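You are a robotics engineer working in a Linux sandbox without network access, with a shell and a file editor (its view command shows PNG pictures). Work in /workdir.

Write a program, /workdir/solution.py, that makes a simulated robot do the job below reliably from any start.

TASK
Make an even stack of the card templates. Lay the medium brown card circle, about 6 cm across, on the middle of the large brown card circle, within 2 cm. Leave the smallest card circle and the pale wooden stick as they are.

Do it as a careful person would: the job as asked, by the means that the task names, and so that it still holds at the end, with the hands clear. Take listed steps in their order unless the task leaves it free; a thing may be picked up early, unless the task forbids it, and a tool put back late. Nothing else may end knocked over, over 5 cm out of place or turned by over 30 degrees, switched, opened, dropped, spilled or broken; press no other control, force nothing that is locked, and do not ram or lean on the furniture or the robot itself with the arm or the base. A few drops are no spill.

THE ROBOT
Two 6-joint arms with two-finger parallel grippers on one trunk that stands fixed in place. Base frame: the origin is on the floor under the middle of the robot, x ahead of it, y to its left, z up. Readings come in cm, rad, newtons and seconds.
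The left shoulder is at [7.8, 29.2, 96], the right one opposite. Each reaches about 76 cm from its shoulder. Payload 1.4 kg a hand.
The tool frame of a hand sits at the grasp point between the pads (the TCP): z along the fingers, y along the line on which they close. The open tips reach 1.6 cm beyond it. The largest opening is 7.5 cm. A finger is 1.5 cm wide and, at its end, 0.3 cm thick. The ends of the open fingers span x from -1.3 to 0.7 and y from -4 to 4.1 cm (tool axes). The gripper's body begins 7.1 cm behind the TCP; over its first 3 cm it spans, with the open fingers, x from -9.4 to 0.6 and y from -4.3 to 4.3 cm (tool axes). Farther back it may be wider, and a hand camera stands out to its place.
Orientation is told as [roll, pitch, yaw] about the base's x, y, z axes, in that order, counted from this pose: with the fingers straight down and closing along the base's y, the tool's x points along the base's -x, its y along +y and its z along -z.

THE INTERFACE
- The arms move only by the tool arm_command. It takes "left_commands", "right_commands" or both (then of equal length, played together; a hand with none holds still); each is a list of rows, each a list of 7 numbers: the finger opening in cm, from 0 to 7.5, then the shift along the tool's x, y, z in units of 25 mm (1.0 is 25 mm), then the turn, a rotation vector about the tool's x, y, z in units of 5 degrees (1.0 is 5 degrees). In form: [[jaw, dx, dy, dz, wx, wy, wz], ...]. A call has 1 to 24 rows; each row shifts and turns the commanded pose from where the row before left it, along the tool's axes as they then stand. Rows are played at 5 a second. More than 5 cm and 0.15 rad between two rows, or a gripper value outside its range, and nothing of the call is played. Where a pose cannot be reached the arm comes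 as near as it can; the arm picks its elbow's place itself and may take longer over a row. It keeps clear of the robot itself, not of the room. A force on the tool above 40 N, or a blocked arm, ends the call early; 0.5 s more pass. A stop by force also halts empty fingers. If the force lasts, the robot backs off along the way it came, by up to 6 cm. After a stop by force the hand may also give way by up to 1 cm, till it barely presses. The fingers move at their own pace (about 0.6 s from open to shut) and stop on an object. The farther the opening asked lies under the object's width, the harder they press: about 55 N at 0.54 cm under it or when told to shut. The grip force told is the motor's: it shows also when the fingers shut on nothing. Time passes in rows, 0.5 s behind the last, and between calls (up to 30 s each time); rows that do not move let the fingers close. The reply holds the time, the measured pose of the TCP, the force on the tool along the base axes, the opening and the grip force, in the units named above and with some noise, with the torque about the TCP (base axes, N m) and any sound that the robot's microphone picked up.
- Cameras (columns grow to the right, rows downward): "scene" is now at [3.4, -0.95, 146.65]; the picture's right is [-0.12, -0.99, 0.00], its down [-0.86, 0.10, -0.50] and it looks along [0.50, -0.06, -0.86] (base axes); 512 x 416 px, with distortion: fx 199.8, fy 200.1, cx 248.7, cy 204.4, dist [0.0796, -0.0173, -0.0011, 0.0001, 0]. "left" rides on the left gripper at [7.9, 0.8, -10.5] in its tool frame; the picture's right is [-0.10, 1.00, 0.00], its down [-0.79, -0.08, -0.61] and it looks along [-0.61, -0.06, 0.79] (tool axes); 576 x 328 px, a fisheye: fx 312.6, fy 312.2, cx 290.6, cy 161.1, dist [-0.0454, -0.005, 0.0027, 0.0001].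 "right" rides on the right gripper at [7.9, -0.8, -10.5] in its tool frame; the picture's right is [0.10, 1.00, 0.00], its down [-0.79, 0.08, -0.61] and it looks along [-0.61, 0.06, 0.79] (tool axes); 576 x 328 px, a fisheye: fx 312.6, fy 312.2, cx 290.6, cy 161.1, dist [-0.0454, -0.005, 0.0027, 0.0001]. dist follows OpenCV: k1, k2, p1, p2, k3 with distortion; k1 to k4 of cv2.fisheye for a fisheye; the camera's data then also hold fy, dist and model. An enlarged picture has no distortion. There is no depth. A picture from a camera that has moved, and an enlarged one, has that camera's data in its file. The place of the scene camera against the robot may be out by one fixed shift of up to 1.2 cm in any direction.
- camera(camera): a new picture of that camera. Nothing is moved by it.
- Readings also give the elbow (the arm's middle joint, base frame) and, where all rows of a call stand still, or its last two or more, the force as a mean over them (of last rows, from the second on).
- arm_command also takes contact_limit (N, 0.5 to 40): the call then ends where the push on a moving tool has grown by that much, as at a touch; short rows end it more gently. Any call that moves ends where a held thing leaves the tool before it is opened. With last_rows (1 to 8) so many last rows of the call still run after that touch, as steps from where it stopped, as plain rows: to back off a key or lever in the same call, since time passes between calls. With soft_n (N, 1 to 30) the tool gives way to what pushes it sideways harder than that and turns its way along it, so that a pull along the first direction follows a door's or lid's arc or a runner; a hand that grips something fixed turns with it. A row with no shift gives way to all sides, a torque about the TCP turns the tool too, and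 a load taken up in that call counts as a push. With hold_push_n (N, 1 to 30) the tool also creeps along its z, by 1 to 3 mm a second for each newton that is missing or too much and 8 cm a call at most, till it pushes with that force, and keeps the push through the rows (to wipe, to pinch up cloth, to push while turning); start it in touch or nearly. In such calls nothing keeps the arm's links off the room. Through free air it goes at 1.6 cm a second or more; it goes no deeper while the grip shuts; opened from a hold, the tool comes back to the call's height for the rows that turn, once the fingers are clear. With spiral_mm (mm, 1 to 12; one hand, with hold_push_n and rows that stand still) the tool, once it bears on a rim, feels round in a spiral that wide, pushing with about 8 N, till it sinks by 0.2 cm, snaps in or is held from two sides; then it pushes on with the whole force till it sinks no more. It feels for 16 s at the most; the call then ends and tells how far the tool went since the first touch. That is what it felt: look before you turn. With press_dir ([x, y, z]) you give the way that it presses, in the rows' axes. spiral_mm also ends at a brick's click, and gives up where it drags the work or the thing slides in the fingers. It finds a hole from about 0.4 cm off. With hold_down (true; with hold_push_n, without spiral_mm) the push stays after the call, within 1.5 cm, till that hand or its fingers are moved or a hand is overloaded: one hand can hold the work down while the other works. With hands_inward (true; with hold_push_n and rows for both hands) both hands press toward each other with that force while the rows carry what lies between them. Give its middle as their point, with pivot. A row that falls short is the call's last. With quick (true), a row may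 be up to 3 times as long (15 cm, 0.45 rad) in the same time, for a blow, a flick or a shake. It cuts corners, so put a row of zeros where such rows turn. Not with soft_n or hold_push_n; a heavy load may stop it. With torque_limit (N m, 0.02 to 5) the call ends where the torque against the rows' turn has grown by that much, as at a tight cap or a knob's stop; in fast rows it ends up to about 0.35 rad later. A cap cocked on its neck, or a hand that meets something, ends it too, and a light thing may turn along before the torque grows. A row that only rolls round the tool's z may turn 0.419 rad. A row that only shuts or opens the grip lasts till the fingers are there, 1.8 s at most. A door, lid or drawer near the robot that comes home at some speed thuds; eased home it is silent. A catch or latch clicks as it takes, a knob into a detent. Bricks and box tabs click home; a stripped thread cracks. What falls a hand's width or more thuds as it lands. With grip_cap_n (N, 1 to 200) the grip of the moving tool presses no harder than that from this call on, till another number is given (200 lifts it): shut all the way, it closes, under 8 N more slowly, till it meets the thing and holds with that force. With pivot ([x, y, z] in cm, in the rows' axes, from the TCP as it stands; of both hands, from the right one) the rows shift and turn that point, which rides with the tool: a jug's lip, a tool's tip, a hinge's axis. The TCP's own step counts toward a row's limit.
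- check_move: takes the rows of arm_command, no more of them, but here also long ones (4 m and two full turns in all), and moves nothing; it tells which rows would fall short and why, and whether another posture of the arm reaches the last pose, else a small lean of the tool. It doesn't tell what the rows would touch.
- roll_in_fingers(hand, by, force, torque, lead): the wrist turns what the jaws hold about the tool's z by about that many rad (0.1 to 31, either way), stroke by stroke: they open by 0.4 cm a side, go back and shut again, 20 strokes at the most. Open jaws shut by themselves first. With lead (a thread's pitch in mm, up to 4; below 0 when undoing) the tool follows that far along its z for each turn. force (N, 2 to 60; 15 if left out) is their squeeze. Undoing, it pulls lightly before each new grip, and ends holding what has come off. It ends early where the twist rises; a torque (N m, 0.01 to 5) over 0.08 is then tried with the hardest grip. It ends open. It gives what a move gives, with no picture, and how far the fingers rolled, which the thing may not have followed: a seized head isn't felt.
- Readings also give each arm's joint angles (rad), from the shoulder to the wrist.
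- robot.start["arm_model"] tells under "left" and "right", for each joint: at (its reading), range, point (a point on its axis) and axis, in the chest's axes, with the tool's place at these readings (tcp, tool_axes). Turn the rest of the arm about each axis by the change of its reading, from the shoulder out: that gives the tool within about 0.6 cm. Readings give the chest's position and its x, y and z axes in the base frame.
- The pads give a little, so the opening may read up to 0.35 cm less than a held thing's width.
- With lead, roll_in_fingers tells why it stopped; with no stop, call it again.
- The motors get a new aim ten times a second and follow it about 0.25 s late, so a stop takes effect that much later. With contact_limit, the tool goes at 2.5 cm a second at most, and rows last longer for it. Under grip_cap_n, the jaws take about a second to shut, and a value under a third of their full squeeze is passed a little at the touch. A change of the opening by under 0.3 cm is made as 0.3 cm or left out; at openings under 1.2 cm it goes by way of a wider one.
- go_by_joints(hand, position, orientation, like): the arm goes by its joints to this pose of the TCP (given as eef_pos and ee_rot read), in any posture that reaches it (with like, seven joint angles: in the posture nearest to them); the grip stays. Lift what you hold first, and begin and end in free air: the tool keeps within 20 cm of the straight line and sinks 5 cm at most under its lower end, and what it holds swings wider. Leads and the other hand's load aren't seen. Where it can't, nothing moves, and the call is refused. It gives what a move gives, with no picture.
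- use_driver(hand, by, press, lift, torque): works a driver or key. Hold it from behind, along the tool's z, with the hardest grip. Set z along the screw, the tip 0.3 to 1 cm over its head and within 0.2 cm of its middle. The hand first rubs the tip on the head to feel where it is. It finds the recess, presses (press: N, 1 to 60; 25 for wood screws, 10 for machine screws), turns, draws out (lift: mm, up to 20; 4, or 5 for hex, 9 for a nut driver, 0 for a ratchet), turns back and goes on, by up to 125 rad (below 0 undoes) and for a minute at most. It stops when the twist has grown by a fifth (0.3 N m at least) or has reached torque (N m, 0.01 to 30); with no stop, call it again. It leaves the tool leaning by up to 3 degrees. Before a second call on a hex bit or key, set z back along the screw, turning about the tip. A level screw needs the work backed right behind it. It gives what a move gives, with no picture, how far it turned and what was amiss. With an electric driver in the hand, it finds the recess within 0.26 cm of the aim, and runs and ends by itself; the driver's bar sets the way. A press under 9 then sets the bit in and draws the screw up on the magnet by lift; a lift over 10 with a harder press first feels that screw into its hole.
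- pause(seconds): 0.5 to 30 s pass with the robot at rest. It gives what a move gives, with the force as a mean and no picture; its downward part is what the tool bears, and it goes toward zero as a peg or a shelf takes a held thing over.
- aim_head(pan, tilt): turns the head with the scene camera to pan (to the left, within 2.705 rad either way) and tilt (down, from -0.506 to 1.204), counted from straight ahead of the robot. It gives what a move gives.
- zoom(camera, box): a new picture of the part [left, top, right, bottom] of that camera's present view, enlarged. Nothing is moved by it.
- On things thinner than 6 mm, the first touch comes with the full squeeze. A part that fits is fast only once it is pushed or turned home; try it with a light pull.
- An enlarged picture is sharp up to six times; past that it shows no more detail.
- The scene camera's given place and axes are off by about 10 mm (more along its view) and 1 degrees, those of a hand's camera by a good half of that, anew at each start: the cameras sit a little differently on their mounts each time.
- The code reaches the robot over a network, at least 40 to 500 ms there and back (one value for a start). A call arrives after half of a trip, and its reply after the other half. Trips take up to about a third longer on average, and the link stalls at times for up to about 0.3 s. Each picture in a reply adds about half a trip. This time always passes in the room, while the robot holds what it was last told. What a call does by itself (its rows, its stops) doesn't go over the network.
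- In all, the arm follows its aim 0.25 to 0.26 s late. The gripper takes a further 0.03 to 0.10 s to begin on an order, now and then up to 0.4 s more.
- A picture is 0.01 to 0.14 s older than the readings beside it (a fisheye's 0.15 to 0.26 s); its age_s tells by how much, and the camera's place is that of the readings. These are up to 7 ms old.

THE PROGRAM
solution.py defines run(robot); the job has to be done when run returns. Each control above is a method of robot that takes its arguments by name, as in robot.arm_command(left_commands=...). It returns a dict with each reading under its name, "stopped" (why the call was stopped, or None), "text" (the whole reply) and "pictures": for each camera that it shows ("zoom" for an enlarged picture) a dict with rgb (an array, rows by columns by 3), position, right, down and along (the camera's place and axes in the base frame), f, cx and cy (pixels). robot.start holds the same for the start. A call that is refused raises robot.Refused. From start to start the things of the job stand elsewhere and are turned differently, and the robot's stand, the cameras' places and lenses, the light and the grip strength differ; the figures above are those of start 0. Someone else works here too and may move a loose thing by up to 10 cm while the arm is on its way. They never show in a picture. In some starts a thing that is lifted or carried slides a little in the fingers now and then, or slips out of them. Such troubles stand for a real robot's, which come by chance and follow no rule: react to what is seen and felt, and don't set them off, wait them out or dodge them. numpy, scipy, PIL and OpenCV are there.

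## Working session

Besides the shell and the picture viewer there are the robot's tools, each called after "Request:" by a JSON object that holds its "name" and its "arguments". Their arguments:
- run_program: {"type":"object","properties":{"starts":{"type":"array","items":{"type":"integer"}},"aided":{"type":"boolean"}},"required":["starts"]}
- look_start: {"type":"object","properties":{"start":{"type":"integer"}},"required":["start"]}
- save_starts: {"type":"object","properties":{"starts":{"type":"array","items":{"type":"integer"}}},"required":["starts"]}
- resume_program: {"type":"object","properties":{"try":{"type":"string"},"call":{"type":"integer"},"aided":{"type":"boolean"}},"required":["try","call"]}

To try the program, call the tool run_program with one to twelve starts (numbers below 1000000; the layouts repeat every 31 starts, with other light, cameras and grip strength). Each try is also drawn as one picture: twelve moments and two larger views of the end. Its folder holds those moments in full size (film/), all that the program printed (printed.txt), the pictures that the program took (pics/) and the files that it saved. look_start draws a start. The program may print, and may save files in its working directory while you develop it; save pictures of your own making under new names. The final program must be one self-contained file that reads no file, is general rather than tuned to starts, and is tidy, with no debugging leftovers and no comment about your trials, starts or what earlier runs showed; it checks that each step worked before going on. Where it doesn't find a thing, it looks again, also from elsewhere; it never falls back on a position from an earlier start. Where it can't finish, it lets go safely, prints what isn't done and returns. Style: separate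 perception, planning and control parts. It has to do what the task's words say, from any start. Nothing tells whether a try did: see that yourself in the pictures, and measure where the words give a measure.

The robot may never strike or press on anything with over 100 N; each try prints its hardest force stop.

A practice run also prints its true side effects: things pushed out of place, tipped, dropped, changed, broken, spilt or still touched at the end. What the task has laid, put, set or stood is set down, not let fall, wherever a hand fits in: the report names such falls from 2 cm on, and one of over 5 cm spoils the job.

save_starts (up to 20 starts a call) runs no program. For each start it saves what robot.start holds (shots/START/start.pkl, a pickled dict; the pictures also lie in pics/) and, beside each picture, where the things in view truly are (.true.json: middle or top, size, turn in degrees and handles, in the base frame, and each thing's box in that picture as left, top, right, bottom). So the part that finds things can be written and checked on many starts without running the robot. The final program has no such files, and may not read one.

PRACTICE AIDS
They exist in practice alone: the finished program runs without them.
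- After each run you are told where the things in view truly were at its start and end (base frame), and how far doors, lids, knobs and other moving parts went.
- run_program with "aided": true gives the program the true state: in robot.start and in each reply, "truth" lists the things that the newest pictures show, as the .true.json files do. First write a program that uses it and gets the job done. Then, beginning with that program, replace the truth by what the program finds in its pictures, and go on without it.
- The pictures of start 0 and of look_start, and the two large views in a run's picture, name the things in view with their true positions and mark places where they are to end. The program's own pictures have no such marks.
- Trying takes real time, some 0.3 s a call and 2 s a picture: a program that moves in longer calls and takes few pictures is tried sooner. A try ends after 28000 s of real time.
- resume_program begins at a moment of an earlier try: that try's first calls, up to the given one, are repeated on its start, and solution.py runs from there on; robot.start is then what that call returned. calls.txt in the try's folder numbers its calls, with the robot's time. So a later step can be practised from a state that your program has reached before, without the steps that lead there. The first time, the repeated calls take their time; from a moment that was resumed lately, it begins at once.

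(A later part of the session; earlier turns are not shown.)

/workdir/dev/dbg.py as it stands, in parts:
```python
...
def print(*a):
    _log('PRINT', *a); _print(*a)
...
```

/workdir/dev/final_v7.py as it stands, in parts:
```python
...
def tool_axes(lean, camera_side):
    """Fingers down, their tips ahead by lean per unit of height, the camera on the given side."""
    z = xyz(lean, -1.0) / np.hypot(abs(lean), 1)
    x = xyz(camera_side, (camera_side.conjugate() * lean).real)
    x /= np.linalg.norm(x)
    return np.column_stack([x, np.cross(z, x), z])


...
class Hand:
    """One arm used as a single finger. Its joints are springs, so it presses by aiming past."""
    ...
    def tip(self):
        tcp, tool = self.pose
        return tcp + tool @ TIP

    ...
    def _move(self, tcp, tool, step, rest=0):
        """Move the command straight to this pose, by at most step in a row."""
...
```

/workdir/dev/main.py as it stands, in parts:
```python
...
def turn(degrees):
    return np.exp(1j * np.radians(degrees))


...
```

Request:
{"name": "resume_program", "arguments": {"try": "036_start29", "call": 12, "aided": true}}

```text
start 29: the program ran to its end; ended at 20 s after 3 calls; force stops 0; side effects: none; picture: runs/038_start29/film.png
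truly, at the start (base frame, cm): medium card circle middle [45.5, -5.7, 75.3], its own corners [[43.3, -3.5, 75.3], [43.3, -7.8, 75.3], [47.6, -7.8, 75.3], [47.7, -3.5, 75.3]], 100% lying open; large card circle middle [33.0, -15.0, 75.3], its own corners [[27.3, -9.3, 75.3], [27.3, -20.7, 75.3], [38.7, -20.7, 75.3], [38.7, -9.3, 75.3]], 100% lying open; wooden stuffing stick middle [54.6, -17.6, 75.9], turned 99.0 degrees; small card circle middle [49.6, -11.1, 75.3], its own corners [[48.2, -9.7, 75.3], [48.2, -12.5, 75.3], [50.9, -12.5, 75.3], [50.9, -9.7, 75.3]], 100% lying open; pink felt sheet middle [32.2, 17.8, 75.4], its own corners [[20.7, 26.0, 75.1], [19.6, 12.8, 75.1], [39.0, 5.4, 75.5], [42.0, 32.1, 75.2]], 100% lying open; lilac felt sheet middle [31.4, 6.4, 75.4], its own corners [[21.8, 17.4, 75.3], [19.7, -4.2, 75.1], [40.6, -6.7, 75.4], [39.8, 19.8, 75.4]], 100% lying open; short pencil middle [44.5, 4.5, 75.7], turned -78.0 degrees; doll leg middle [47.4, 29.6, 77.1], turned to -0.0 degrees (shut -12.0, open 85.0); purple felt offcut middle [50.6, 12.2, 75.5], its own corners [[47.3, 22.8, 75.4], [45.4, 2.1, 75.4], [57.5, -1.3, 75.4], [50.2, 25.2, 75.3]], 100% lying open; metal ruler middle [36.1, -28.3, 75.1], turned 14.0 degrees; cutting mat middle [39.6, 0.6, 75.1], turned -90.0 degrees; blue felt offcut middle [37.1, 36.1, 75.1], its own corners [[27.6, 31.6, 75.1], [25.5, 26.8, 75.1], [43.6, 28.7, 75.1], [44.7, 54.1, 75.1]], 100% lying open; drawing compass middle [55.1, 14.9, 75.7], turned -90.0 degrees; doll leg middle [56.1, 28.6, 77.1], turned to -0.1 degrees (shut -12.0, open 85.0); pink felt circle middle [30.0, -37.5, 75.1], its own corners [[27.9, -35.4, 75.1], [27.9, -39.6, 75.1], [32.1, -39.6, 75.1], [32.1, -35.4, 75.1]], 100% lying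 open; small white felt dot middle [36.5, -38.5, 75.1], its own corners [[35.1, -37.1, 75.1], [35.1, -39.9, 75.1], [37.9, -39.9, 75.1], [37.9, -37.1, 75.1]], 100% lying open
truly, at the end (base frame, cm): medium card circle middle [45.5, -5.7, 75.3], its own corners [[43.3, -3.5, 75.3], [43.3, -7.8, 75.3], [47.6, -7.8, 75.3], [47.7, -3.5, 75.3]], 100% lying open; large card circle middle [33.0, -15.0, 75.3], its own corners [[27.3, -9.3, 75.3], [27.3, -20.7, 75.3], [38.7, -20.7, 75.3], [38.7, -9.3, 75.3]], 100% lying open; wooden stuffing stick middle [54.6, -17.6, 75.9], turned 99.0 degrees; small card circle middle [49.6, -11.1, 75.3], its own corners [[48.2, -9.7, 75.3], [48.2, -12.5, 75.3], [50.9, -12.5, 75.3], [50.9, -9.7, 75.3]], 100% lying open; short pencil middle [44.5, 4.5, 75.7], turned -78.0 degrees; cutting mat middle [39.6, 0.6, 75.1], turned -90.0 degrees; purple felt offcut middle [50.6, 12.2, 75.5], its own corners [[47.3, 22.8, 75.4], [45.4, 2.1, 75.4], [57.5, -1.3, 75.4], [50.2, 25.2, 75.3]], 100% lying open; compass leg middle [51.6, 13.8, 75.6], turned to 48.1 degrees (shut 8.0, open 90.0); drawing compass middle [55.1, 14.9, 75.7], turned -90.0 degrees; lilac felt sheet middle [31.4, 6.4, 75.4], its own corners [[21.8, 17.4, 75.3], [19.7, -4.2, 75.1], [40.6, -6.7, 75.4], [39.8, 19.8, 75.4]], 100% lying open; brass pattern weight middle [66.0, 1.9, 75.4], turned -76.0 degrees; glass chess rook middle [66.0, 8.4, 77.5], turned -90.0 degrees; framed magnet board middle [70.5, 7.9, 81.4], turned -90.0 degrees; pink felt circle middle [30.0, -37.5, 75.1], its own corners [[27.9, -35.4, 75.1], [27.9, -39.6, 75.1], [32.1, -39.6, 75.1], [32.1, -35.4, 75.1]], 100% lying open; pink felt circle middle [22.8, -38.0, 75.1], its own corners [[20.7, -35.9, 75.1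], [20.7, -40.1, 75.1], [24.9, -40.1, 75.1], [24.9, -35.9, 75.1]], 100% lying open; dome magnet middle [69.0, 11.2, 79.1], turned -90.0 degrees
truly, parts that move: doll leg turns from -12 (shut) to 85 (open) degrees: -0 at the start, -0 to -0 on the way, -0 at the end; doll leg turns from -12 (shut) to 85 (open) degrees: -0.1 at the start, -0.1 to -0.1 on the way, -0.1 at the end; doll ear turns from -60 (shut) to 60 (open) degrees: 0.1 at the start, 0.1 to 0.1 on the way, 0.1 at the end; near doll arm turns from -40 (shut) to 170 (open) degrees: 0 at the start, 0 to 0 on the way, 0 at the end; doll leg turns from -12 (shut) to 85 (open) degrees: -0 at the start, -0 to -0 on the way, -0 at the end; compass leg turns from 8 (shut) to 90 (open) degrees: 48.1 at the start, 48.1 to 48.1 on the way, 48.1 at the end
{'left_eef_pos': [47.26, -4.62, 80.1], 'left_ee_rot': [-0.392, -0.475, -0.737], 'left_elbow': [26.49, 16.81, 109.99], 'left_joint angles': [0.571, 1.011, 0.0, 1.1, 0.625, 1.108, -0.164]}
[]
```

View /workdir/runs/037_start29/pics/008_zoom.png

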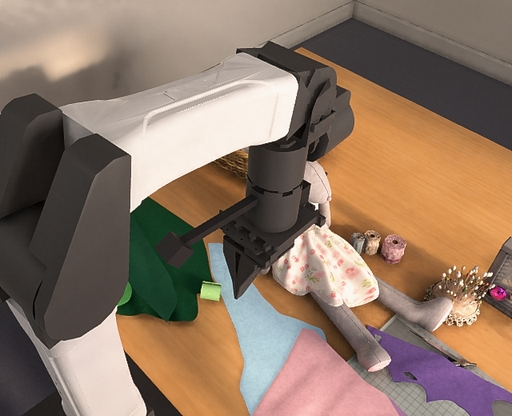

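Request:
{"name": "resume_program", "arguments": {"try": "036_start29", "call": 76, "aided": true}}

```text
start 29: the program ran to its end; ended at 103 s after 3 calls; force stops 0; side effects: none; picture: runs/039_start29/film.png
truly, at the start (base frame, cm): medium card circle middle [45.5, -5.7, 75.3], its own corners [[43.3, -3.5, 75.3], [43.3, -7.8, 75.3], [47.6, -7.8, 75.3], [47.7, -3.5, 75.3]], 100% lying open; large card circle middle [33.0, -15.0, 75.3], its own corners [[27.3, -9.3, 75.3], [27.3, -20.7, 75.3], [38.7, -20.7, 75.3], [38.7, -9.3, 75.3]], 100% lying open; wooden stuffing stick middle [54.6, -17.6, 75.9], turned 99.0 degrees; small card circle middle [49.6, -11.1, 75.3], its own corners [[48.2, -9.7, 75.3], [48.2, -12.5, 75.3], [50.9, -12.5, 75.3], [50.9, -9.7, 75.3]], 100% lying open; pink felt sheet middle [32.2, 17.8, 75.4], its own corners [[20.7, 26.0, 75.1], [19.6, 12.8, 75.1], [39.0, 5.4, 75.5], [42.0, 32.1, 75.2]], 100% lying open; lilac felt sheet middle [31.4, 6.4, 75.4], its own corners [[21.8, 17.4, 75.3], [19.7, -4.2, 75.1], [40.6, -6.7, 75.4], [39.8, 19.8, 75.4]], 100% lying open; short pencil middle [44.5, 4.5, 75.7], turned -78.0 degrees; doll leg middle [47.4, 29.6, 77.1], turned to -0.0 degrees (shut -12.0, open 85.0); purple felt offcut middle [50.6, 12.2, 75.5], its own corners [[47.3, 22.8, 75.4], [45.4, 2.1, 75.4], [57.5, -1.3, 75.4], [50.2, 25.2, 75.3]], 100% lying open; metal ruler middle [36.1, -28.3, 75.1], turned 14.0 degrees; cutting mat middle [39.6, 0.6, 75.1], turned -90.0 degrees; blue felt offcut middle [37.1, 36.1, 75.1], its own corners [[27.6, 31.6, 75.1], [25.5, 26.8, 75.1], [43.6, 28.7, 75.1], [44.7, 54.1, 75.1]], 100% lying open; drawing compass middle [55.1, 14.9, 75.7], turned -90.0 degrees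; doll leg middle [56.1, 28.6, 77.1], turned to -0.1 degrees (shut -12.0, open 85.0); pink felt circle middle [30.0, -37.5, 75.1], its own corners [[27.9, -35.4, 75.1], [27.9, -39.6, 75.1], [32.1, -39.6, 75.1], [32.1, -35.4, 75.1]], 100% lying open; small white felt dot middle [36.5, -38.5, 75.1], its own corners [[35.1, -37.1, 75.1], [35.1, -39.9, 75.1], [37.9, -39.9, 75.1], [37.9, -37.1, 75.1]], 100% lying open
truly, at the end (base frame, cm): medium card circle middle [32.7, -14.8, 75.4], its own corners [[30.4, -12.8, 75.4], [30.6, -17.1, 75.4], [34.9, -16.8, 75.4], [34.7, -12.5, 75.4]], 100% lying open; large card circle middle [32.7, -15.0, 75.3], its own corners [[26.9, -9.3, 75.3], [27.0, -20.8, 75.3], [38.5, -20.7, 75.3], [38.4, -9.2, 75.3]], 100% lying open; wooden stuffing stick middle [54.6, -17.6, 75.9], turned 99.0 degrees; small card circle middle [49.5, -11.1, 75.3], its own corners [[48.2, -9.8, 75.3], [48.2, -12.5, 75.3], [50.9, -12.5, 75.3], [50.9, -9.8, 75.3]], 100% lying open; cutting mat middle [39.6, 0.6, 75.1], turned -90.0 degrees; metal ruler middle [36.1, -28.3, 75.1], turned 14.0 degrees; lilac felt sheet middle [31.4, 6.4, 75.4], its own corners [[21.8, 17.4, 75.3], [19.7, -4.2, 75.1], [40.6, -6.8, 75.4], [39.8, 19.7, 75.4]], 100% lying open; short pencil middle [44.5, 4.5, 75.7], turned -78.0 degrees; pink felt circle middle [30.0, -37.5, 75.1], its own corners [[27.9, -35.4, 75.1], [27.9, -39.6, 75.1], [32.1, -39.6, 75.1], [32.1, -35.4, 75.1]], 100% lying open; pink felt circle middle [22.8, -38.0, 75.1], its own corners [[20.7, -35.9, 75.1], [20.7, -40.1, 75.1], [24.9, -40.1, 75.1], [24.9, -35.9, 75.1]], 100% lying open; small white felt dot middle [36.5, -38.5, 75.1], its own corners [[35.1, -37.1, 75.1], [35.1, -39.9, 75.1], [37.9, -39.9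, 75.1], [37.9, -37.1, 75.1]], 100% lying open; lilac felt circle middle [30.0, -44.5, 75.1], its own corners [[27.9, -42.4, 75.1], [27.9, -46.6, 75.1], [32.1, -46.6, 75.1], [32.1, -42.4, 75.1]], 100% lying open; lilac felt circle middle [22.8, -45.0, 75.1], its own corners [[20.7, -42.9, 75.1], [20.7, -47.1, 75.1], [24.9, -47.1, 75.1], [24.9, -42.9, 75.1]], 100% lying open; purple felt offcut middle [50.6, 12.2, 75.5], its own corners [[47.3, 22.8, 75.4], [45.4, 2.1, 75.4], [57.5, -1.3, 75.4], [50.2, 25.2, 75.3]], 100% lying open; pink felt sheet middle [32.2, 17.8, 75.4], its own corners [[20.7, 26.0, 75.1], [19.6, 12.8, 75.1], [39.0, 5.4, 75.5], [42.0, 32.1, 75.2]], 100% lying open; light felt leaf middle [36.5, -47.1, 75.1], its own corners [[35.1, -44.5, 75.1], [35.8, -48.4, 75.1], [37.8, -49.5, 75.1], [37.2, -45.6, 75.1]], 100% lying open
truly, parts that move: doll leg turns from -12 (shut) to 85 (open) degrees: -0 at the start, -0 to -0 on the way, -0 at the end; doll leg turns from -12 (shut) to 85 (open) degrees: -0.1 at the start, -0.1 to -0.1 on the way, -0.1 at the end; compass leg turns from 8 (shut) to 90 (open) degrees: 48.1 at the start, 48.1 to 48.1 on the way, 48.1 at the end
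{'left_eef_pos': [33.96, -11.07, 85.99], 'left_ee_rot': [-0.389, -0.483, -0.735], 'left_elbow': [17.79, 16.41, 116.99], 'left_joint angles': [0.853, 0.653, 0.0, 1.518, 0.447, 1.239, 0.112]}
[]
```

```bash
cd /workdir; cat > solution.py <<'EOF'
def run(robot):
    r = robot.start
    print({k: r[k] for k in ("left_eef_pos", "left_ee_rot", "left_elbow", "left_joint angles")})
    def ear(tag):
        for pan, tilt in ((0.0, 1.05), (0.8, 0.5), (1.3, 0.8), (0.3, 0.6)):
            robot.aim_head(pan=pan, tilt=tilt)
            r = robot.camera(camera="scene")
            e = [t["now"] for t in r["truth"] if t["name"] == "doll ear"]
            if e:
                break
        print(tag, r["clock"], e)
    ear("now")
    # straight up and slowly to the side, by rows
    robot.go_by_joints(hand="left", position=[30, 0, 100], orientation=[0, 0, 0])
    ear("moved away")
    robot.pause(seconds=30)
    ear("paused")
    robot.go_by_joints(hand="left", position=[28.9, 31.0, 99.9], orientation=[0, 0, 0.087])
    ear("parked")
    robot.pause(seconds=30)
    ear("paused")
EOF
```

```text
(no output)
```

Request:
{"name": "resume_program", "arguments": {"try": "036_start29", "call": 76, "aided": true}}

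```text
start 29: the program crashed; ended at 109 s after 8 calls; force stops 0; side effects: none; picture: runs/040_start29/film.png
truly, at the start (base frame, cm): medium card circle middle [45.5, -5.7, 75.3], its own corners [[43.3, -3.5, 75.3], [43.3, -7.8, 75.3], [47.6, -7.8, 75.3], [47.7, -3.5, 75.3]], 100% lying open; large card circle middle [33.0, -15.0, 75.3], its own corners [[27.3, -9.3, 75.3], [27.3, -20.7, 75.3], [38.7, -20.7, 75.3], [38.7, -9.3, 75.3]], 100% lying open; wooden stuffing stick middle [54.6, -17.6, 75.9], turned 99.0 degrees; small card circle middle [49.6, -11.1, 75.3], its own corners [[48.2, -9.7, 75.3], [48.2, -12.5, 75.3], [50.9, -12.5, 75.3], [50.9, -9.7, 75.3]], 100% lying open; pink felt sheet middle [32.2, 17.8, 75.4], its own corners [[20.7, 26.0, 75.1], [19.6, 12.8, 75.1], [39.0, 5.4, 75.5], [42.0, 32.1, 75.2]], 100% lying open; lilac felt sheet middle [31.4, 6.4, 75.4], its own corners [[21.8, 17.4, 75.3], [19.7, -4.2, 75.1], [40.6, -6.7, 75.4], [39.8, 19.8, 75.4]], 100% lying open; short pencil middle [44.5, 4.5, 75.7], turned -78.0 degrees; doll leg middle [47.4, 29.6, 77.1], turned to -0.0 degrees (shut -12.0, open 85.0); purple felt offcut middle [50.6, 12.2, 75.5], its own corners [[47.3, 22.8, 75.4], [45.4, 2.1, 75.4], [57.5, -1.3, 75.4], [50.2, 25.2, 75.3]], 100% lying open; metal ruler middle [36.1, -28.3, 75.1], turned 14.0 degrees; cutting mat middle [39.6, 0.6, 75.1], turned -90.0 degrees; blue felt offcut middle [37.1, 36.1, 75.1], its own corners [[27.6, 31.6, 75.1], [25.5, 26.8, 75.1], [43.6, 28.7, 75.1], [44.7, 54.1, 75.1]], 100% lying open; drawing compass middle [55.1, 14.9, 75.7], turned -90.0 degrees; doll leg middle [56.1, 28.6, 77.1], turned to -0.1 degrees (shut -12.0, open 85.0); pink felt circle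 middle [30.0, -37.5, 75.1], its own corners [[27.9, -35.4, 75.1], [27.9, -39.6, 75.1], [32.1, -39.6, 75.1], [32.1, -35.4, 75.1]], 100% lying open; small white felt dot middle [36.5, -38.5, 75.1], its own corners [[35.1, -37.1, 75.1], [35.1, -39.9, 75.1], [37.9, -39.9, 75.1], [37.9, -37.1, 75.1]], 100% lying open
truly, at the end (base frame, cm): medium card circle middle [32.7, -14.8, 75.4], its own corners [[30.4, -12.8, 75.4], [30.6, -17.1, 75.4], [34.9, -16.8, 75.4], [34.7, -12.5, 75.4]], 100% lying open; large card circle middle [32.7, -15.0, 75.3], its own corners [[26.9, -9.3, 75.3], [27.0, -20.8, 75.3], [38.5, -20.7, 75.3], [38.4, -9.2, 75.3]], 100% lying open; wooden stuffing stick middle [54.6, -17.6, 75.9], turned 99.0 degrees; small card circle middle [49.5, -11.1, 75.3], its own corners [[48.2, -9.8, 75.3], [48.2, -12.5, 75.3], [50.9, -12.5, 75.3], [50.9, -9.8, 75.3]], 100% lying open; cutting mat middle [39.6, 0.6, 75.1], turned -90.0 degrees; metal ruler middle [36.1, -28.3, 75.1], turned 14.0 degrees; lilac felt sheet middle [31.4, 6.4, 75.4], its own corners [[21.8, 17.4, 75.3], [19.7, -4.2, 75.1], [40.6, -6.8, 75.4], [39.8, 19.7, 75.4]], 100% lying open; short pencil middle [44.5, 4.5, 75.7], turned -78.0 degrees; pink felt circle middle [30.0, -37.5, 75.1], its own corners [[27.9, -35.4, 75.1], [27.9, -39.6, 75.1], [32.1, -39.6, 75.1], [32.1, -35.4, 75.1]], 100% lying open; pink felt circle middle [22.8, -38.0, 75.1], its own corners [[20.7, -35.9, 75.1], [20.7, -40.1, 75.1], [24.9, -40.1, 75.1], [24.9, -35.9, 75.1]], 100% lying open; small white felt dot middle [36.5, -38.5, 75.1], its own corners [[35.1, -37.1, 75.1], [35.1, -39.9, 75.1], [37.9, -39.9, 75.1], [37.9, -37.1, 75.1]], 100% lying open; lilac felt circle middle [30.0, -44.5, 75.1], its own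 corners [[27.9, -42.4, 75.1], [27.9, -46.6, 75.1], [32.1, -46.6, 75.1], [32.1, -42.4, 75.1]], 100% lying open; lilac felt circle middle [22.8, -45.0, 75.1], its own corners [[20.7, -42.9, 75.1], [20.7, -47.1, 75.1], [24.9, -47.1, 75.1], [24.9, -42.9, 75.1]], 100% lying open; purple felt offcut middle [50.6, 12.2, 75.5], its own corners [[47.3, 22.8, 75.4], [45.4, 2.1, 75.4], [57.5, -1.3, 75.4], [50.2, 25.2, 75.3]], 100% lying open; pink felt sheet middle [32.2, 17.8, 75.4], its own corners [[20.7, 26.0, 75.1], [19.6, 12.8, 75.1], [39.0, 5.4, 75.5], [42.0, 32.1, 75.2]], 100% lying open; light felt leaf middle [36.5, -47.1, 75.1], its own corners [[35.1, -44.5, 75.1], [35.8, -48.4, 75.1], [37.8, -49.5, 75.1], [37.2, -45.6, 75.1]], 100% lying open
truly, parts that move: doll leg turns from -12 (shut) to 85 (open) degrees: -0 at the start, -0 to -0 on the way, -0 at the end; doll leg turns from -12 (shut) to 85 (open) degrees: -0.1 at the start, -0.1 to -0.1 on the way, -0.1 at the end
{'left_eef_pos': [33.96, -11.07, 85.99], 'left_ee_rot': [-0.389, -0.483, -0.735], 'left_elbow': [17.79, 16.41, 116.99], 'left_joint angles': [0.853, 0.653, 0.0, 1.518, 0.447, 1.239, 0.112]}
Traceback (most recent call last):
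  File "solution.py", line 12, in run
    ear("now")
    ~~~^^^^^^^
  File "solution.py", line 11, in ear
    print(tag, r["clock"], e)
               ~^^^^^^^^^
KeyError: 'clock'
```

```bash
cd /workdir; sed -i 's/print(tag, r\["clock"\], e)/print(tag, e)/' solution.py; cat solution.py | head -14
```

```text
def run(robot):
    r = robot.start
    print({k: r[k] for k in ("left_eef_pos", "left_ee_rot", "left_elbow", "left_joint angles")})
    def ear(tag):
        for pan, tilt in ((0.0, 1.05), (0.8, 0.5), (1.3, 0.8), (0.3, 0.6)):
            robot.aim_head(pan=pan, tilt=tilt)
            r = robot.camera(camera="scene")
            e = [t["now"] for t in r["truth"] if t["name"] == "doll ear"]
            if e:
                break
        print(tag, e)
    ear("now")
    # straight up and slowly to the side, by rows
    robot.go_by_joints(hand="left", position=[30, 0, 100], orientation=[0, 0, 0])
```

Request:
{"name": "resume_program", "arguments": {"try": "036_start29", "call": 76, "aided": true}}

```text
start 29: the program crashed; ended at 110 s after 9 calls; force stops 0; side effects: none; picture: runs/041_start29/film.png
truly, at the start (base frame, cm): medium card circle middle [45.5, -5.7, 75.3], its own corners [[43.3, -3.5, 75.3], [43.3, -7.8, 75.3], [47.6, -7.8, 75.3], [47.7, -3.5, 75.3]], 100% lying open; large card circle middle [33.0, -15.0, 75.3], its own corners [[27.3, -9.3, 75.3], [27.3, -20.7, 75.3], [38.7, -20.7, 75.3], [38.7, -9.3, 75.3]], 100% lying open; wooden stuffing stick middle [54.6, -17.6, 75.9], turned 99.0 degrees; small card circle middle [49.6, -11.1, 75.3], its own corners [[48.2, -9.7, 75.3], [48.2, -12.5, 75.3], [50.9, -12.5, 75.3], [50.9, -9.7, 75.3]], 100% lying open; pink felt sheet middle [32.2, 17.8, 75.4], its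 own corners [[20.7, 26.0, 75.1], [19.6, 12.8, 75.1], [39.0, 5.4, 75.5], [42.0, 32.1, 75.2]], 100% lying open; lilac felt sheet middle [31.4, 6.4, 75.4], its own corners [[21.8, 17.4, 75.3], [19.7, -4.2, 75.1], [40.6, -6.7, 75.4], [39.8, 19.8, 75.4]], 100% lying open; short pencil middle [44.5, 4.5, 75.7], turned -78.0 degrees; doll leg middle [47.4, 29.6, 77.1], turned to -0.0 degrees (shut -12.0, open 85.0); purple felt offcut middle [50.6, 12.2, 75.5], its own corners [[47.3, 22.8, 75.4], [45.4, 2.1, 75.4], [57.5, -1.3, 75.4], [50.2, 25.2, 75.3]], 100% lying open; metal ruler middle [36.1, -28.3, 75.1], turned 14.0 degrees; cutting mat middle [39.6, 0.6, 75.1], turned -90.0 degrees; blue felt offcut middle [37.1, 36.1, 75.1], its own corners [[27.6, 31.6, 75.1], [25.5, 26.8, 75.1], [43.6, 28.7, 75.1], [44.7, 54.1, 75.1]], 100% lying open; drawing compass middle [55.1, 14.9, 75.7], turned -90.0 degrees; doll leg middle [56.1, 28.6, 77.1], turned to -0.1 degrees (shut -12.0, open 85.0); pink felt circle middle [30.0, -37.5, 75.1], its own corners [[27.9, -35.4, 75.1], [27.9, -39.6, 75.1], [32.1, -39.6, 75.1], [32.1, -35.4, 75.1]], 100% lying open; small white felt dot middle [36.5, -38.5, 75.1], its own corners [[35.1, -37.1, 75.1], [35.1, -39.9, 75.1], [37.9, -39.9, 75.1], [37.9, -37.1, 75.1]], 100% lying open
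truly, at the end (base frame, cm): medium card circle middle [32.7, -14.8, 75.4], its own corners [[30.4, -12.8, 75.4], [30.6, -17.1, 75.4], [34.9, -16.8, 75.4], [34.7, -12.5, 75.4]], 100% lying open; large card circle middle [32.7, -15.0, 75.3], its own corners [[26.9, -9.3, 75.3], [27.0, -20.8, 75.3], [38.5, -20.7, 75.3], [38.4, -9.2, 75.3]], 100% lying open; wooden stuffing stick middle [54.6, -17.6, 75.9], turned 99.0 degrees; small card circle middle [49.5, -11.1, 75.3], its own corners [[48.2, -9.8, 75.3], [48.2, -12.5, 75.3], [50.9, -12.5, 75.3], [50.9, -9.8, 75.3]], 100% lying open; cutting mat middle [39.6, 0.6, 75.1], turned -90.0 degrees; metal ruler middle [36.1, -28.3, 75.1], turned 14.0 degrees; lilac felt sheet middle [31.4, 6.4, 75.4], its own corners [[21.8, 17.4, 75.3], [19.7, -4.2, 75.1], [40.6, -6.8, 75.4], [39.8, 19.7, 75.4]], 100% lying open; short pencil middle [44.5, 4.5, 75.7], turned -78.0 degrees; pink felt circle middle [30.0, -37.5, 75.1], its own corners [[27.9, -35.4, 75.1], [27.9, -39.6, 75.1], [32.1, -39.6, 75.1], [32.1, -35.4, 75.1]], 100% lying open; pink felt circle middle [22.8, -38.0, 75.1], its own corners [[20.7, -35.9, 75.1], [20.7, -40.1, 75.1], [24.9, -40.1, 75.1], [24.9, -35.9, 75.1]], 100% lying open; small white felt dot middle [36.5, -38.5, 75.1], its own corners [[35.1, -37.1, 75.1], [35.1, -39.9, 75.1], [37.9, -39.9, 75.1], [37.9, -37.1, 75.1]], 100% lying open; lilac felt circle middle [30.0, -44.5, 75.1], its own corners [[27.9, -42.4, 75.1], [27.9, -46.6, 75.1], [32.1, -46.6, 75.1], [32.1, -42.4, 75.1]], 100% lying open; lilac felt circle middle [22.8, -45.0, 75.1], its own corners [[20.7, -42.9, 75.1], [20.7, -47.1, 75.1], [24.9, -47.1, 75.1], [24.9, -42.9, 75.1]], 100% lying open; purple felt offcut middle [50.6, 12.2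, 75.5], its own corners [[47.3, 22.8, 75.4], [45.4, 2.1, 75.4], [57.5, -1.3, 75.4], [50.2, 25.2, 75.3]], 100% lying open; pink felt sheet middle [32.2, 17.8, 75.4], its own corners [[20.7, 26.0, 75.1], [19.6, 12.8, 75.1], [39.0, 5.4, 75.5], [42.0, 32.1, 75.2]], 100% lying open; light felt leaf middle [36.5, -47.1, 75.1], its own corners [[35.1, -44.5, 75.1], [35.8, -48.4, 75.1], [37.8, -49.5, 75.1], [37.2, -45.6, 75.1]], 100% lying open
truly, parts that move: doll leg turns from -12 (shut) to 85 (open) degrees: -0 at the start, -0 to -0 on the way, -0 at the end; doll leg turns from -12 (shut) to 85 (open) degrees: -0.1 at the start, -0.1 to -0.1 on the way, -0.1 at the end
{'left_eef_pos': [33.96, -11.07, 85.99], 'left_ee_rot': [-0.389, -0.483, -0.735], 'left_elbow': [17.79, 16.41, 116.99], 'left_joint angles': [0.853, 0.653, 0.0, 1.518, 0.447, 1.239, 0.112]}
now []
Traceback (most recent call last):
  File "solution.py", line 14, in run
    robot.go_by_joints(hand="left", position=[30, 0, 100], orientation=[0, 0, 0])
    ~~~~~~~~~~~~~~~~~~^^^^^^^^^^^^^^^^^^^^^^^^^^^^^^^^^^^^^^^^^^^^^^^^^^^^^^^^^^^
Refused: it found no way there; nothing moved
```

```bash
cd /workdir; cat > solution.py <<'EOF'
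def run(robot):
    robot.aim_head(pan=0.8, tilt=0.8)
    for i in range(7):
        r = robot.camera(camera="scene")
        print(i * 20, [t["now"] for t in r["truth"] if t["name"] == "doll ear"])
        robot.pause(seconds=20)
EOF
```

```text
(no output)
```

Request:
{"name": "resume_program", "arguments": {"try": "036_start29", "call": 4, "aided": true}}

```text
start 29: the program ran to its end; ended at 159 s after 15 calls; force stops 0; side effects: none; picture: runs/042_start29/film.png
truly, at the start (base frame, cm): medium card circle middle [45.5, -5.7, 75.3], its own corners [[43.3, -3.5, 75.3], [43.3, -7.8, 75.3], [47.6, -7.8, 75.3], [47.7, -3.5, 75.3]], 100% lying open; large card circle middle [33.0, -15.0, 75.3], its own corners [[27.3, -9.3, 75.3], [27.3, -20.7, 75.3], [38.7, -20.7, 75.3], [38.7, -9.3, 75.3]], 100% lying open; wooden stuffing stick middle [54.6, -17.6, 75.9], turned 99.0 degrees; small card circle middle [49.6, -11.1, 75.3], its own corners [[48.2, -9.7, 75.3], [48.2, -12.5, 75.3], [50.9, -12.5, 75.3], [50.9, -9.7, 75.3]], 100% lying open; pink felt sheet middle [32.2, 17.8, 75.4], its own corners [[20.7, 26.0, 75.1], [19.6, 12.8, 75.1], [39.0, 5.4, 75.5], [42.0, 32.1, 75.2]], 100% lying open; lilac felt sheet middle [31.4, 6.4, 75.4], its own corners [[21.8, 17.4, 75.3], [19.7, -4.2, 75.1], [40.6, -6.7, 75.4], [39.8, 19.8, 75.4]], 100% lying open; short pencil middle [44.5, 4.5, 75.7], turned -78.0 degrees; doll leg middle [47.4, 29.6, 77.1], turned to -0.0 degrees (shut -12.0, open 85.0); purple felt offcut middle [50.6, 12.2, 75.5], its own corners [[47.3, 22.8, 75.4], [45.4, 2.1, 75.4], [57.5, -1.3, 75.4], [50.2, 25.2, 75.3]], 100% lying open; metal ruler middle [36.1, -28.3, 75.1], turned 14.0 degrees; cutting mat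 middle [39.6, 0.6, 75.1], turned -90.0 degrees; blue felt offcut middle [37.1, 36.1, 75.1], its own corners [[27.6, 31.6, 75.1], [25.5, 26.8, 75.1], [43.6, 28.7, 75.1], [44.7, 54.1, 75.1]], 100% lying open; drawing compass middle [55.1, 14.9, 75.7], turned -90.0 degrees; doll leg middle [56.1, 28.6, 77.1], turned to -0.1 degrees (shut -12.0, open 85.0); pink felt circle middle [30.0, -37.5, 75.1], its own corners [[27.9, -35.4, 75.1], [27.9, -39.6, 75.1], [32.1, -39.6, 75.1], [32.1, -35.4, 75.1]], 100% lying open; small white felt dot middle [36.5, -38.5, 75.1], its own corners [[35.1, -37.1, 75.1], [35.1, -39.9, 75.1], [37.9, -39.9, 75.1], [37.9, -37.1, 75.1]], 100% lying open
truly, at the end (base frame, cm): medium card circle middle [45.5, -5.7, 75.3], its own corners [[43.3, -3.5, 75.3], [43.3, -7.8, 75.3], [47.6, -7.8, 75.3], [47.7, -3.5, 75.3]], 100% lying open; large card circle middle [33.0, -15.0, 75.3], its own corners [[27.3, -9.3, 75.3], [27.3, -20.7, 75.3], [38.7, -20.7, 75.3], [38.7, -9.3, 75.3]], 100% lying open; wooden stuffing stick middle [54.6, -17.6, 75.9], turned 99.0 degrees; small card circle middle [49.6, -11.1, 75.3], its own corners [[48.2, -9.7, 75.3], [48.2, -12.5, 75.3], [50.9, -12.5, 75.3], [50.9, -9.7, 75.3]], 100% lying open; pink felt circle middle [30.0, -37.5, 75.1], its own corners [[27.9, -35.4, 75.1], [27.9, -39.6, 75.1], [32.1, -39.6, 75.1], [32.1, -35.4, 75.1]], 100% lying open; pink felt circle middle [22.8, -38.0, 75.1], its own corners [[20.7, -35.9, 75.1], [20.7, -40.1, 75.1], [24.9, -40.1, 75.1], [24.9, -35.9, 75.1]], 100% lying open; metal ruler middle [36.1, -28.3, 75.1], turned 14.0 degrees; blue felt offcut middle [37.1, 36.1, 75.1], its own corners [[27.6, 31.6, 75.1], [25.5, 26.8, 75.1], [43.6, 28.7, 75.1], [44.7, 54.1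, 75.1]], 100% lying open; small white felt dot middle [36.5, -38.5, 75.1], its own corners [[35.1, -37.1, 75.1], [35.1, -39.9, 75.1], [37.9, -39.9, 75.1], [37.9, -37.1, 75.1]], 100% lying open; lilac felt circle middle [30.0, -44.5, 75.1], its own corners [[27.9, -42.4, 75.1], [27.9, -46.6, 75.1], [32.1, -46.6, 75.1], [32.1, -42.4, 75.1]], 100% lying open; doll ear middle [49.6, 48.9, 97.4], turned to 0.1 degrees (shut -60.0, open 60.0); lilac felt circle middle [22.8, -45.0, 75.1], its own corners [[20.7, -42.9, 75.1], [20.7, -47.1, 75.1], [24.9, -47.1, 75.1], [24.9, -42.9, 75.1]], 100% lying open; pink felt sheet middle [32.2, 17.8, 75.4], its own corners [[20.7, 26.0, 75.1], [19.6, 12.8, 75.1], [39.0, 5.4, 75.5], [42.0, 32.1, 75.2]], 100% lying open; rolled felt strip middle [35.7, 46.9, 76.3], its own corners [[37.3, 46.2, 77.4], [36.4, 45.6, 75.2], [34.5, 48.0, 75.4], [35.3, 48.6, 77.5]], 30% lying open; near doll arm middle [46.5, 44.5, 81.7], turned to 0.0 degrees (shut -40.0, open 170.0); doll leg middle [47.4, 29.6, 77.1], turned to -0.0 degrees (shut -12.0, open 85.0)
truly, parts that move: doll leg turns from -12 (shut) to 85 (open) degrees: -0 at the start, -0 to -0 on the way, -0 at the end; doll leg turns from -12 (shut) to 85 (open) degrees: -0.1 at the start, -0.1 to -0.1 on the way, -0.1 at the end; doll ear turns from -60 (shut) to 60 (open) degrees: 0.1 at the start, 0.1 to 0.1 on the way, 0.1 at the end; near doll arm turns from -40 (shut) to 170 (open) degrees: 0 at the start, 0 to 0 on the way, 0 at the end; doll leg turns from -12 (shut) to 85 (open) degrees: -0 at the start, -0 to -0 on the way, -0 at the end
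0 [0.1]
20 [0.1]
40 [0.1]
60 [0.1]
80 [0.1]
100 [0.1]
120 [0.1]
```

```bash
cd /workdir; python - <<'EOF'
src = open('dev/final_v7.py').read()
src = src[:src.index('def run(robot):')] + '''
def run(robot):
    left = Hand(robot, "left")
    def ear(tag):
        for pan, tilt in ((0.8, 0.8), (0.0, 1.05)):
            robot.aim_head(pan=pan, tilt=tilt)
            r = robot.camera(camera="scene")
            e = [t["now"] for t in r["truth"] if t["name"] == "doll ear"]
            if e:
                break
        print(tag, left.tip.round(1), e)
    tcp, tool = left.command
    left._move(tcp + np.array([0, 3, 8.0]), tool, 2.0)
    for y in (5, 18, 31):
        left._move(np.array([28.0, y, 99.0]), tool_axes(0j, -1+0j), 2.0)
        ear(f"y={y}")
'''
open('solution.py','w').write(src)
EOF
```

```text
(no output)
```

Request:
{"name": "resume_program", "arguments": {"try": "036_start29", "call": 76, "aided": true}}

```text
start 29: the program ran to its end; ended at 124 s after 16 calls; force stops 0; side effects: none; picture: runs/043_start29/film.png
truly, at the start (base frame, cm): medium card circle middle [45.5, -5.7, 75.3], its own corners [[43.3, -3.5, 75.3], [43.3, -7.8, 75.3], [47.6, -7.8, 75.3], [47.7, -3.5, 75.3]], 100% lying open; large card circle middle [33.0, -15.0, 75.3], its own corners [[27.3, -9.3, 75.3], [27.3, -20.7, 75.3], [38.7, -20.7, 75.3], [38.7, -9.3, 75.3]], 100% lying open; wooden stuffing stick middle [54.6, -17.6, 75.9], turned 99.0 degrees; small card circle middle [49.6, -11.1, 75.3], its own corners [[48.2, -9.7, 75.3], [48.2, -12.5, 75.3], [50.9, -12.5, 75.3], [50.9, -9.7, 75.3]], 100% lying open; pink felt sheet middle [32.2, 17.8, 75.4], its own corners [[20.7, 26.0, 75.1], [19.6, 12.8, 75.1], [39.0, 5.4, 75.5], [42.0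, 32.1, 75.2]], 100% lying open; lilac felt sheet middle [31.4, 6.4, 75.4], its own corners [[21.8, 17.4, 75.3], [19.7, -4.2, 75.1], [40.6, -6.7, 75.4], [39.8, 19.8, 75.4]], 100% lying open; short pencil middle [44.5, 4.5, 75.7], turned -78.0 degrees; doll leg middle [47.4, 29.6, 77.1], turned to -0.0 degrees (shut -12.0, open 85.0); purple felt offcut middle [50.6, 12.2, 75.5], its own corners [[47.3, 22.8, 75.4], [45.4, 2.1, 75.4], [57.5, -1.3, 75.4], [50.2, 25.2, 75.3]], 100% lying open; metal ruler middle [36.1, -28.3, 75.1], turned 14.0 degrees; cutting mat middle [39.6, 0.6, 75.1], turned -90.0 degrees; blue felt offcut middle [37.1, 36.1, 75.1], its own corners [[27.6, 31.6, 75.1], [25.5, 26.8, 75.1], [43.6, 28.7, 75.1], [44.7, 54.1, 75.1]], 100% lying open; drawing compass middle [55.1, 14.9, 75.7], turned -90.0 degrees; doll leg middle [56.1, 28.6, 77.1], turned to -0.1 degrees (shut -12.0, open 85.0); pink felt circle middle [30.0, -37.5, 75.1], its own corners [[27.9, -35.4, 75.1], [27.9, -39.6, 75.1], [32.1, -39.6, 75.1], [32.1, -35.4, 75.1]], 100% lying open; small white felt dot middle [36.5, -38.5, 75.1], its own corners [[35.1, -37.1, 75.1], [35.1, -39.9, 75.1], [37.9, -39.9, 75.1], [37.9, -37.1, 75.1]], 100% lying open
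truly, at the end (base frame, cm): medium card circle middle [32.7, -14.8, 75.4], its own corners [[30.4, -12.8, 75.4], [30.6, -17.1, 75.4], [34.9, -16.8, 75.4], [34.7, -12.5, 75.4]], 100% lying open; large card circle middle [32.7, -15.0, 75.3], its own corners [[26.9, -9.3, 75.3], [27.0, -20.8, 75.3], [38.5, -20.7, 75.3], [38.4, -9.2, 75.3]], 100% lying open; wooden stuffing stick middle [54.6, -17.6, 75.9], turned 99.0 degrees; small card circle middle [49.5, -11.1, 75.3], its own corners [[48.2, -9.8, 75.3], [48.2, -12.5, 75.3], [50.9, -12.5, 75.3], [50.9, -9.8, 75.3]], 100% lying open; metal ruler middle [36.1, -28.3, 75.1], turned 14.0 degrees; pink felt circle middle [30.0, -37.5, 75.1], its own corners [[27.9, -35.4, 75.1], [27.9, -39.6, 75.1], [32.1, -39.6, 75.1], [32.1, -35.4, 75.1]], 100% lying open; pink felt circle middle [22.8, -38.0, 75.1], its own corners [[20.7, -35.9, 75.1], [20.7, -40.1, 75.1], [24.9, -40.1, 75.1], [24.9, -35.9, 75.1]], 100% lying open; small white felt dot middle [36.5, -38.5, 75.1], its own corners [[35.1, -37.1, 75.1], [35.1, -39.9, 75.1], [37.9, -39.9, 75.1], [37.9, -37.1, 75.1]], 100% lying open; blue felt offcut middle [37.1, 36.1, 75.1], its own corners [[27.6, 31.6, 75.1], [25.5, 26.8, 75.1], [43.6, 28.7, 75.1], [44.7, 54.1, 75.1]], 100% lying open; lilac felt circle middle [30.0, -44.5, 75.1], its own corners [[27.9, -42.4, 75.1], [27.9, -46.6, 75.1], [32.1, -46.6, 75.1], [32.1, -42.4, 75.1]], 100% lying open; lilac felt circle middle [22.8, -45.0, 75.1], its own corners [[20.7, -42.9, 75.1], [20.7, -47.1, 75.1], [24.9, -47.1, 75.1], [24.9, -42.9, 75.1]], 100% lying open; cutting mat middle [39.6, 0.6, 75.1], turned -90.0 degrees; pink felt sheet middle [32.2, 17.8, 75.4], its own corners [[20.7, 26.0, 75.1], [19.6, 12.8, 75.1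], [39.0, 5.4, 75.5], [42.0, 32.1, 75.2]], 100% lying open; near doll arm middle [46.5, 44.5, 81.7], turned to 0.0 degrees (shut -40.0, open 170.0); rolled felt strip middle [35.7, 46.9, 76.3], its own corners [[37.3, 46.2, 77.4], [36.4, 45.6, 75.2], [34.5, 48.0, 75.4], [35.3, 48.6, 77.5]], 30% lying open; doll leg middle [47.4, 29.6, 77.1], turned to -0.0 degrees (shut -12.0, open 85.0)
truly, parts that move: doll leg turns from -12 (shut) to 85 (open) degrees: -0 at the start, -0 to -0 on the way, -0 at the end; doll leg turns from -12 (shut) to 85 (open) degrees: -0.1 at the start, -0.1 to -0.1 on the way, -0.1 at the end; doll leg turns from -12 (shut) to 85 (open) degrees: -0 at the start, -0 to -0 on the way, -0 at the end; near doll arm turns from -40 (shut) to 170 (open) degrees: 0 at the start, 0 to 0 on the way, 0 at the end
y=5 [27.5  5.3 97.4] []
y=18 [27.8 18.2 97.7] []
y=31 [27.9 31.5 97.5] []
```

```bash
cd /workdir; cat >> solution.py <<'EOF'
    outward = turn(5)
    tool = tool_axes(0j, -outward)
    left._move(np.array([27.5, 31.8, 100.3]), tool, 1.0, rest=3)
    ear("parked by rows")
    r = robot.camera(camera="scene")
    print([t["name"] for t in r["truth"]])
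    left._move(np.array([24, 31.8, 104.0]), tool, 1.0, rest=3)
    ear("drawn in")
    left._move(np.array([26, 22.0, 104.0]), tool, 1.0, rest=3)
    ear("aside")
    r = robot.camera(camera="left")
    print([t["name"] for t in r["truth"]])
    left._move(np.array([27.5, 31.8, 100.3]), tool, 1.0, rest=3)
    ear("parked by rows")
EOF
```

```text
(no output)
```

Request:
{"name": "resume_program", "arguments": {"try": "036_start29", "call": 76, "aided": true}}

```text
start 29: the program crashed; ended at 133 s after 23 calls; force stops 0; side effects: none; picture: runs/044_start29/film.png
truly, at the start (base frame, cm): medium card circle middle [45.5, -5.7, 75.3], its own corners [[43.3, -3.5, 75.3], [43.3, -7.8, 75.3], [47.6, -7.8, 75.3], [47.7, -3.5, 75.3]], 100% lying open; large card circle middle [33.0, -15.0, 75.3], its own corners [[27.3, -9.3, 75.3], [27.3, -20.7, 75.3], [38.7, -20.7, 75.3], [38.7, -9.3, 75.3]], 100% lying open; wooden stuffing stick middle [54.6, -17.6, 75.9], turned 99.0 degrees; small card circle middle [49.6, -11.1, 75.3], its own corners [[48.2, -9.7, 75.3], [48.2, -12.5, 75.3], [50.9, -12.5, 75.3], [50.9, -9.7, 75.3]], 100% lying open; pink felt sheet middle [32.2, 17.8, 75.4], its own corners [[20.7, 26.0, 75.1], [19.6, 12.8, 75.1], [39.0, 5.4, 75.5], [42.0, 32.1, 75.2]], 100% lying open; lilac felt sheet middle [31.4, 6.4, 75.4], its own corners [[21.8, 17.4, 75.3], [19.7, -4.2, 75.1], [40.6, -6.7, 75.4], [39.8, 19.8, 75.4]], 100% lying open; short pencil middle [44.5, 4.5, 75.7], turned -78.0 degrees; doll leg middle [47.4, 29.6, 77.1], turned to -0.0 degrees (shut -12.0, open 85.0); purple felt offcut middle [50.6, 12.2, 75.5], its own corners [[47.3, 22.8, 75.4], [45.4, 2.1, 75.4], [57.5, -1.3, 75.4], [50.2, 25.2, 75.3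]], 100% lying open; metal ruler middle [36.1, -28.3, 75.1], turned 14.0 degrees; cutting mat middle [39.6, 0.6, 75.1], turned -90.0 degrees; blue felt offcut middle [37.1, 36.1, 75.1], its own corners [[27.6, 31.6, 75.1], [25.5, 26.8, 75.1], [43.6, 28.7, 75.1], [44.7, 54.1, 75.1]], 100% lying open; drawing compass middle [55.1, 14.9, 75.7], turned -90.0 degrees; doll leg middle [56.1, 28.6, 77.1], turned to -0.1 degrees (shut -12.0, open 85.0); pink felt circle middle [30.0, -37.5, 75.1], its own corners [[27.9, -35.4, 75.1], [27.9, -39.6, 75.1], [32.1, -39.6, 75.1], [32.1, -35.4, 75.1]], 100% lying open; small white felt dot middle [36.5, -38.5, 75.1], its own corners [[35.1, -37.1, 75.1], [35.1, -39.9, 75.1], [37.9, -39.9, 75.1], [37.9, -37.1, 75.1]], 100% lying open
truly, at the end (base frame, cm): medium card circle middle [32.7, -14.8, 75.4], its own corners [[30.4, -12.8, 75.4], [30.6, -17.1, 75.4], [34.9, -16.8, 75.4], [34.7, -12.5, 75.4]], 100% lying open; large card circle middle [32.7, -15.0, 75.3], its own corners [[26.9, -9.3, 75.3], [27.0, -20.8, 75.3], [38.5, -20.7, 75.3], [38.4, -9.2, 75.3]], 100% lying open; wooden stuffing stick middle [54.6, -17.6, 75.9], turned 99.0 degrees; small card circle middle [49.5, -11.1, 75.3], its own corners [[48.2, -9.8, 75.3], [48.2, -12.5, 75.3], [50.9, -12.5, 75.3], [50.9, -9.8, 75.3]], 100% lying open; metal ruler middle [36.1, -28.3, 75.1], turned 14.0 degrees; pink felt circle middle [30.0, -37.5, 75.1], its own corners [[27.9, -35.4, 75.1], [27.9, -39.6, 75.1], [32.1, -39.6, 75.1], [32.1, -35.4, 75.1]], 100% lying open; pink felt circle middle [22.8, -38.0, 75.1], its own corners [[20.7, -35.9, 75.1], [20.7, -40.1, 75.1], [24.9, -40.1, 75.1], [24.9, -35.9, 75.1]], 100% lying open; small white felt dot middle [36.5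, -38.5, 75.1], its own corners [[35.1, -37.1, 75.1], [35.1, -39.9, 75.1], [37.9, -39.9, 75.1], [37.9, -37.1, 75.1]], 100% lying open; lilac felt circle middle [30.0, -44.5, 75.1], its own corners [[27.9, -42.4, 75.1], [27.9, -46.6, 75.1], [32.1, -46.6, 75.1], [32.1, -42.4, 75.1]], 100% lying open; cutting mat middle [39.6, 0.6, 75.1], turned -90.0 degrees; lilac felt circle middle [22.8, -45.0, 75.1], its own corners [[20.7, -42.9, 75.1], [20.7, -47.1, 75.1], [24.9, -47.1, 75.1], [24.9, -42.9, 75.1]], 100% lying open; lilac felt sheet middle [31.4, 6.4, 75.4], its own corners [[21.8, 17.4, 75.3], [19.7, -4.2, 75.1], [40.6, -6.8, 75.4], [39.8, 19.7, 75.4]], 100% lying open; light felt leaf middle [36.5, -47.1, 75.1], its own corners [[35.1, -44.5, 75.1], [35.8, -48.4, 75.1], [37.8, -49.5, 75.1], [37.2, -45.6, 75.1]], 100% lying open; doll ear middle [49.5, 49.0, 97.3], turned to 1.4 degrees (shut -60.0, open 60.0); blue felt offcut middle [37.1, 36.1, 75.1], its own corners [[27.6, 31.6, 75.1], [25.5, 26.8, 75.1], [43.6, 28.7, 75.1], [44.7, 54.1, 75.1]], 100% lying open; pink felt sheet middle [32.2, 17.8, 75.4], its own corners [[20.7, 26.0, 75.1], [19.6, 12.8, 75.1], [39.0, 5.4, 75.5], [42.0, 32.1, 75.2]], 100% lying open
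truly, parts that move: doll leg turns from -12 (shut) to 85 (open) degrees: -0 at the start, -0 to -0 on the way, -0 at the end; doll leg turns from -12 (shut) to 85 (open) degrees: -0.1 at the start, -0.1 to -0.1 on the way, -0.1 at the end; doll leg turns from -12 (shut) to 85 (open) degrees: -0 at the start, -0 to -0 on the way, -0 at the end; near doll arm turns from -40 (shut) to 170 (open) degrees: 0 at the start, 0 to 0 on the way, 0 at the end; doll ear turns from -60 (shut) to 60 (open) degrees: 1.4 at the start, 1.4 to 1.4 on the way, 1.4 at the end
y=5 [27.5  5.3 97.2] []
y=18 [27.8 18.2 97.6] []
y=31 [27.9 31.4 97.5] [1.4]
parked by rows [27.3 32.2 98.5] [1.4]
['medium card circle', 'large card circle', 'wooden stuffing stick', 'small card circle', 'metal ruler', 'pink felt circle', 'pink felt circle', 'small white felt dot', 'lilac felt circle', 'blue felt offcut', 'cutting mat', 'lilac felt circle', 'doll ear', 'pink felt sheet', 'rolled felt strip', 'near doll arm']
Traceback (most recent call last):
  File "solution.py", line 1017, in run
    left._move(np.array([24, 31.8, 104.0]), tool, 1.0, rest=3)
    ~~~~~~~~~~^^^^^^^^^^^^^^^^^^^^^^^^^^^^^^^^^^^^^^^^^^^^^^^^
  File "solution.py", line 632, in _move
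    self._check(self.robot.arm_command(**{f"{self.side}_commands": rows[first:first + 24]}))
    ~~~~~~~~~~~^^^^^^^^^^^^^^^^^^^^^^^^^^^^^^^^^^^^^^^^^^^^^^^^^^^^^^^^^^^^^^^^^^^^^^^^^^^^^
  File "solution.py", line 615, in _check
    raise HeldUp(f"the {self.side} arm was held up: {reply['stopped'] or 'out of reach'}")
<run_path>.HeldUp: the left arm was held up: out of reach
```

```bash
cd /workdir; cp dev/final_v7.py solution.py; md5sum solution.py dev/main.py
```

```text
961ba32aa4c30880ac7b80feff7151d3  solution.py
961ba32aa4c30880ac7b80feff7151d3  dev/main.py
```

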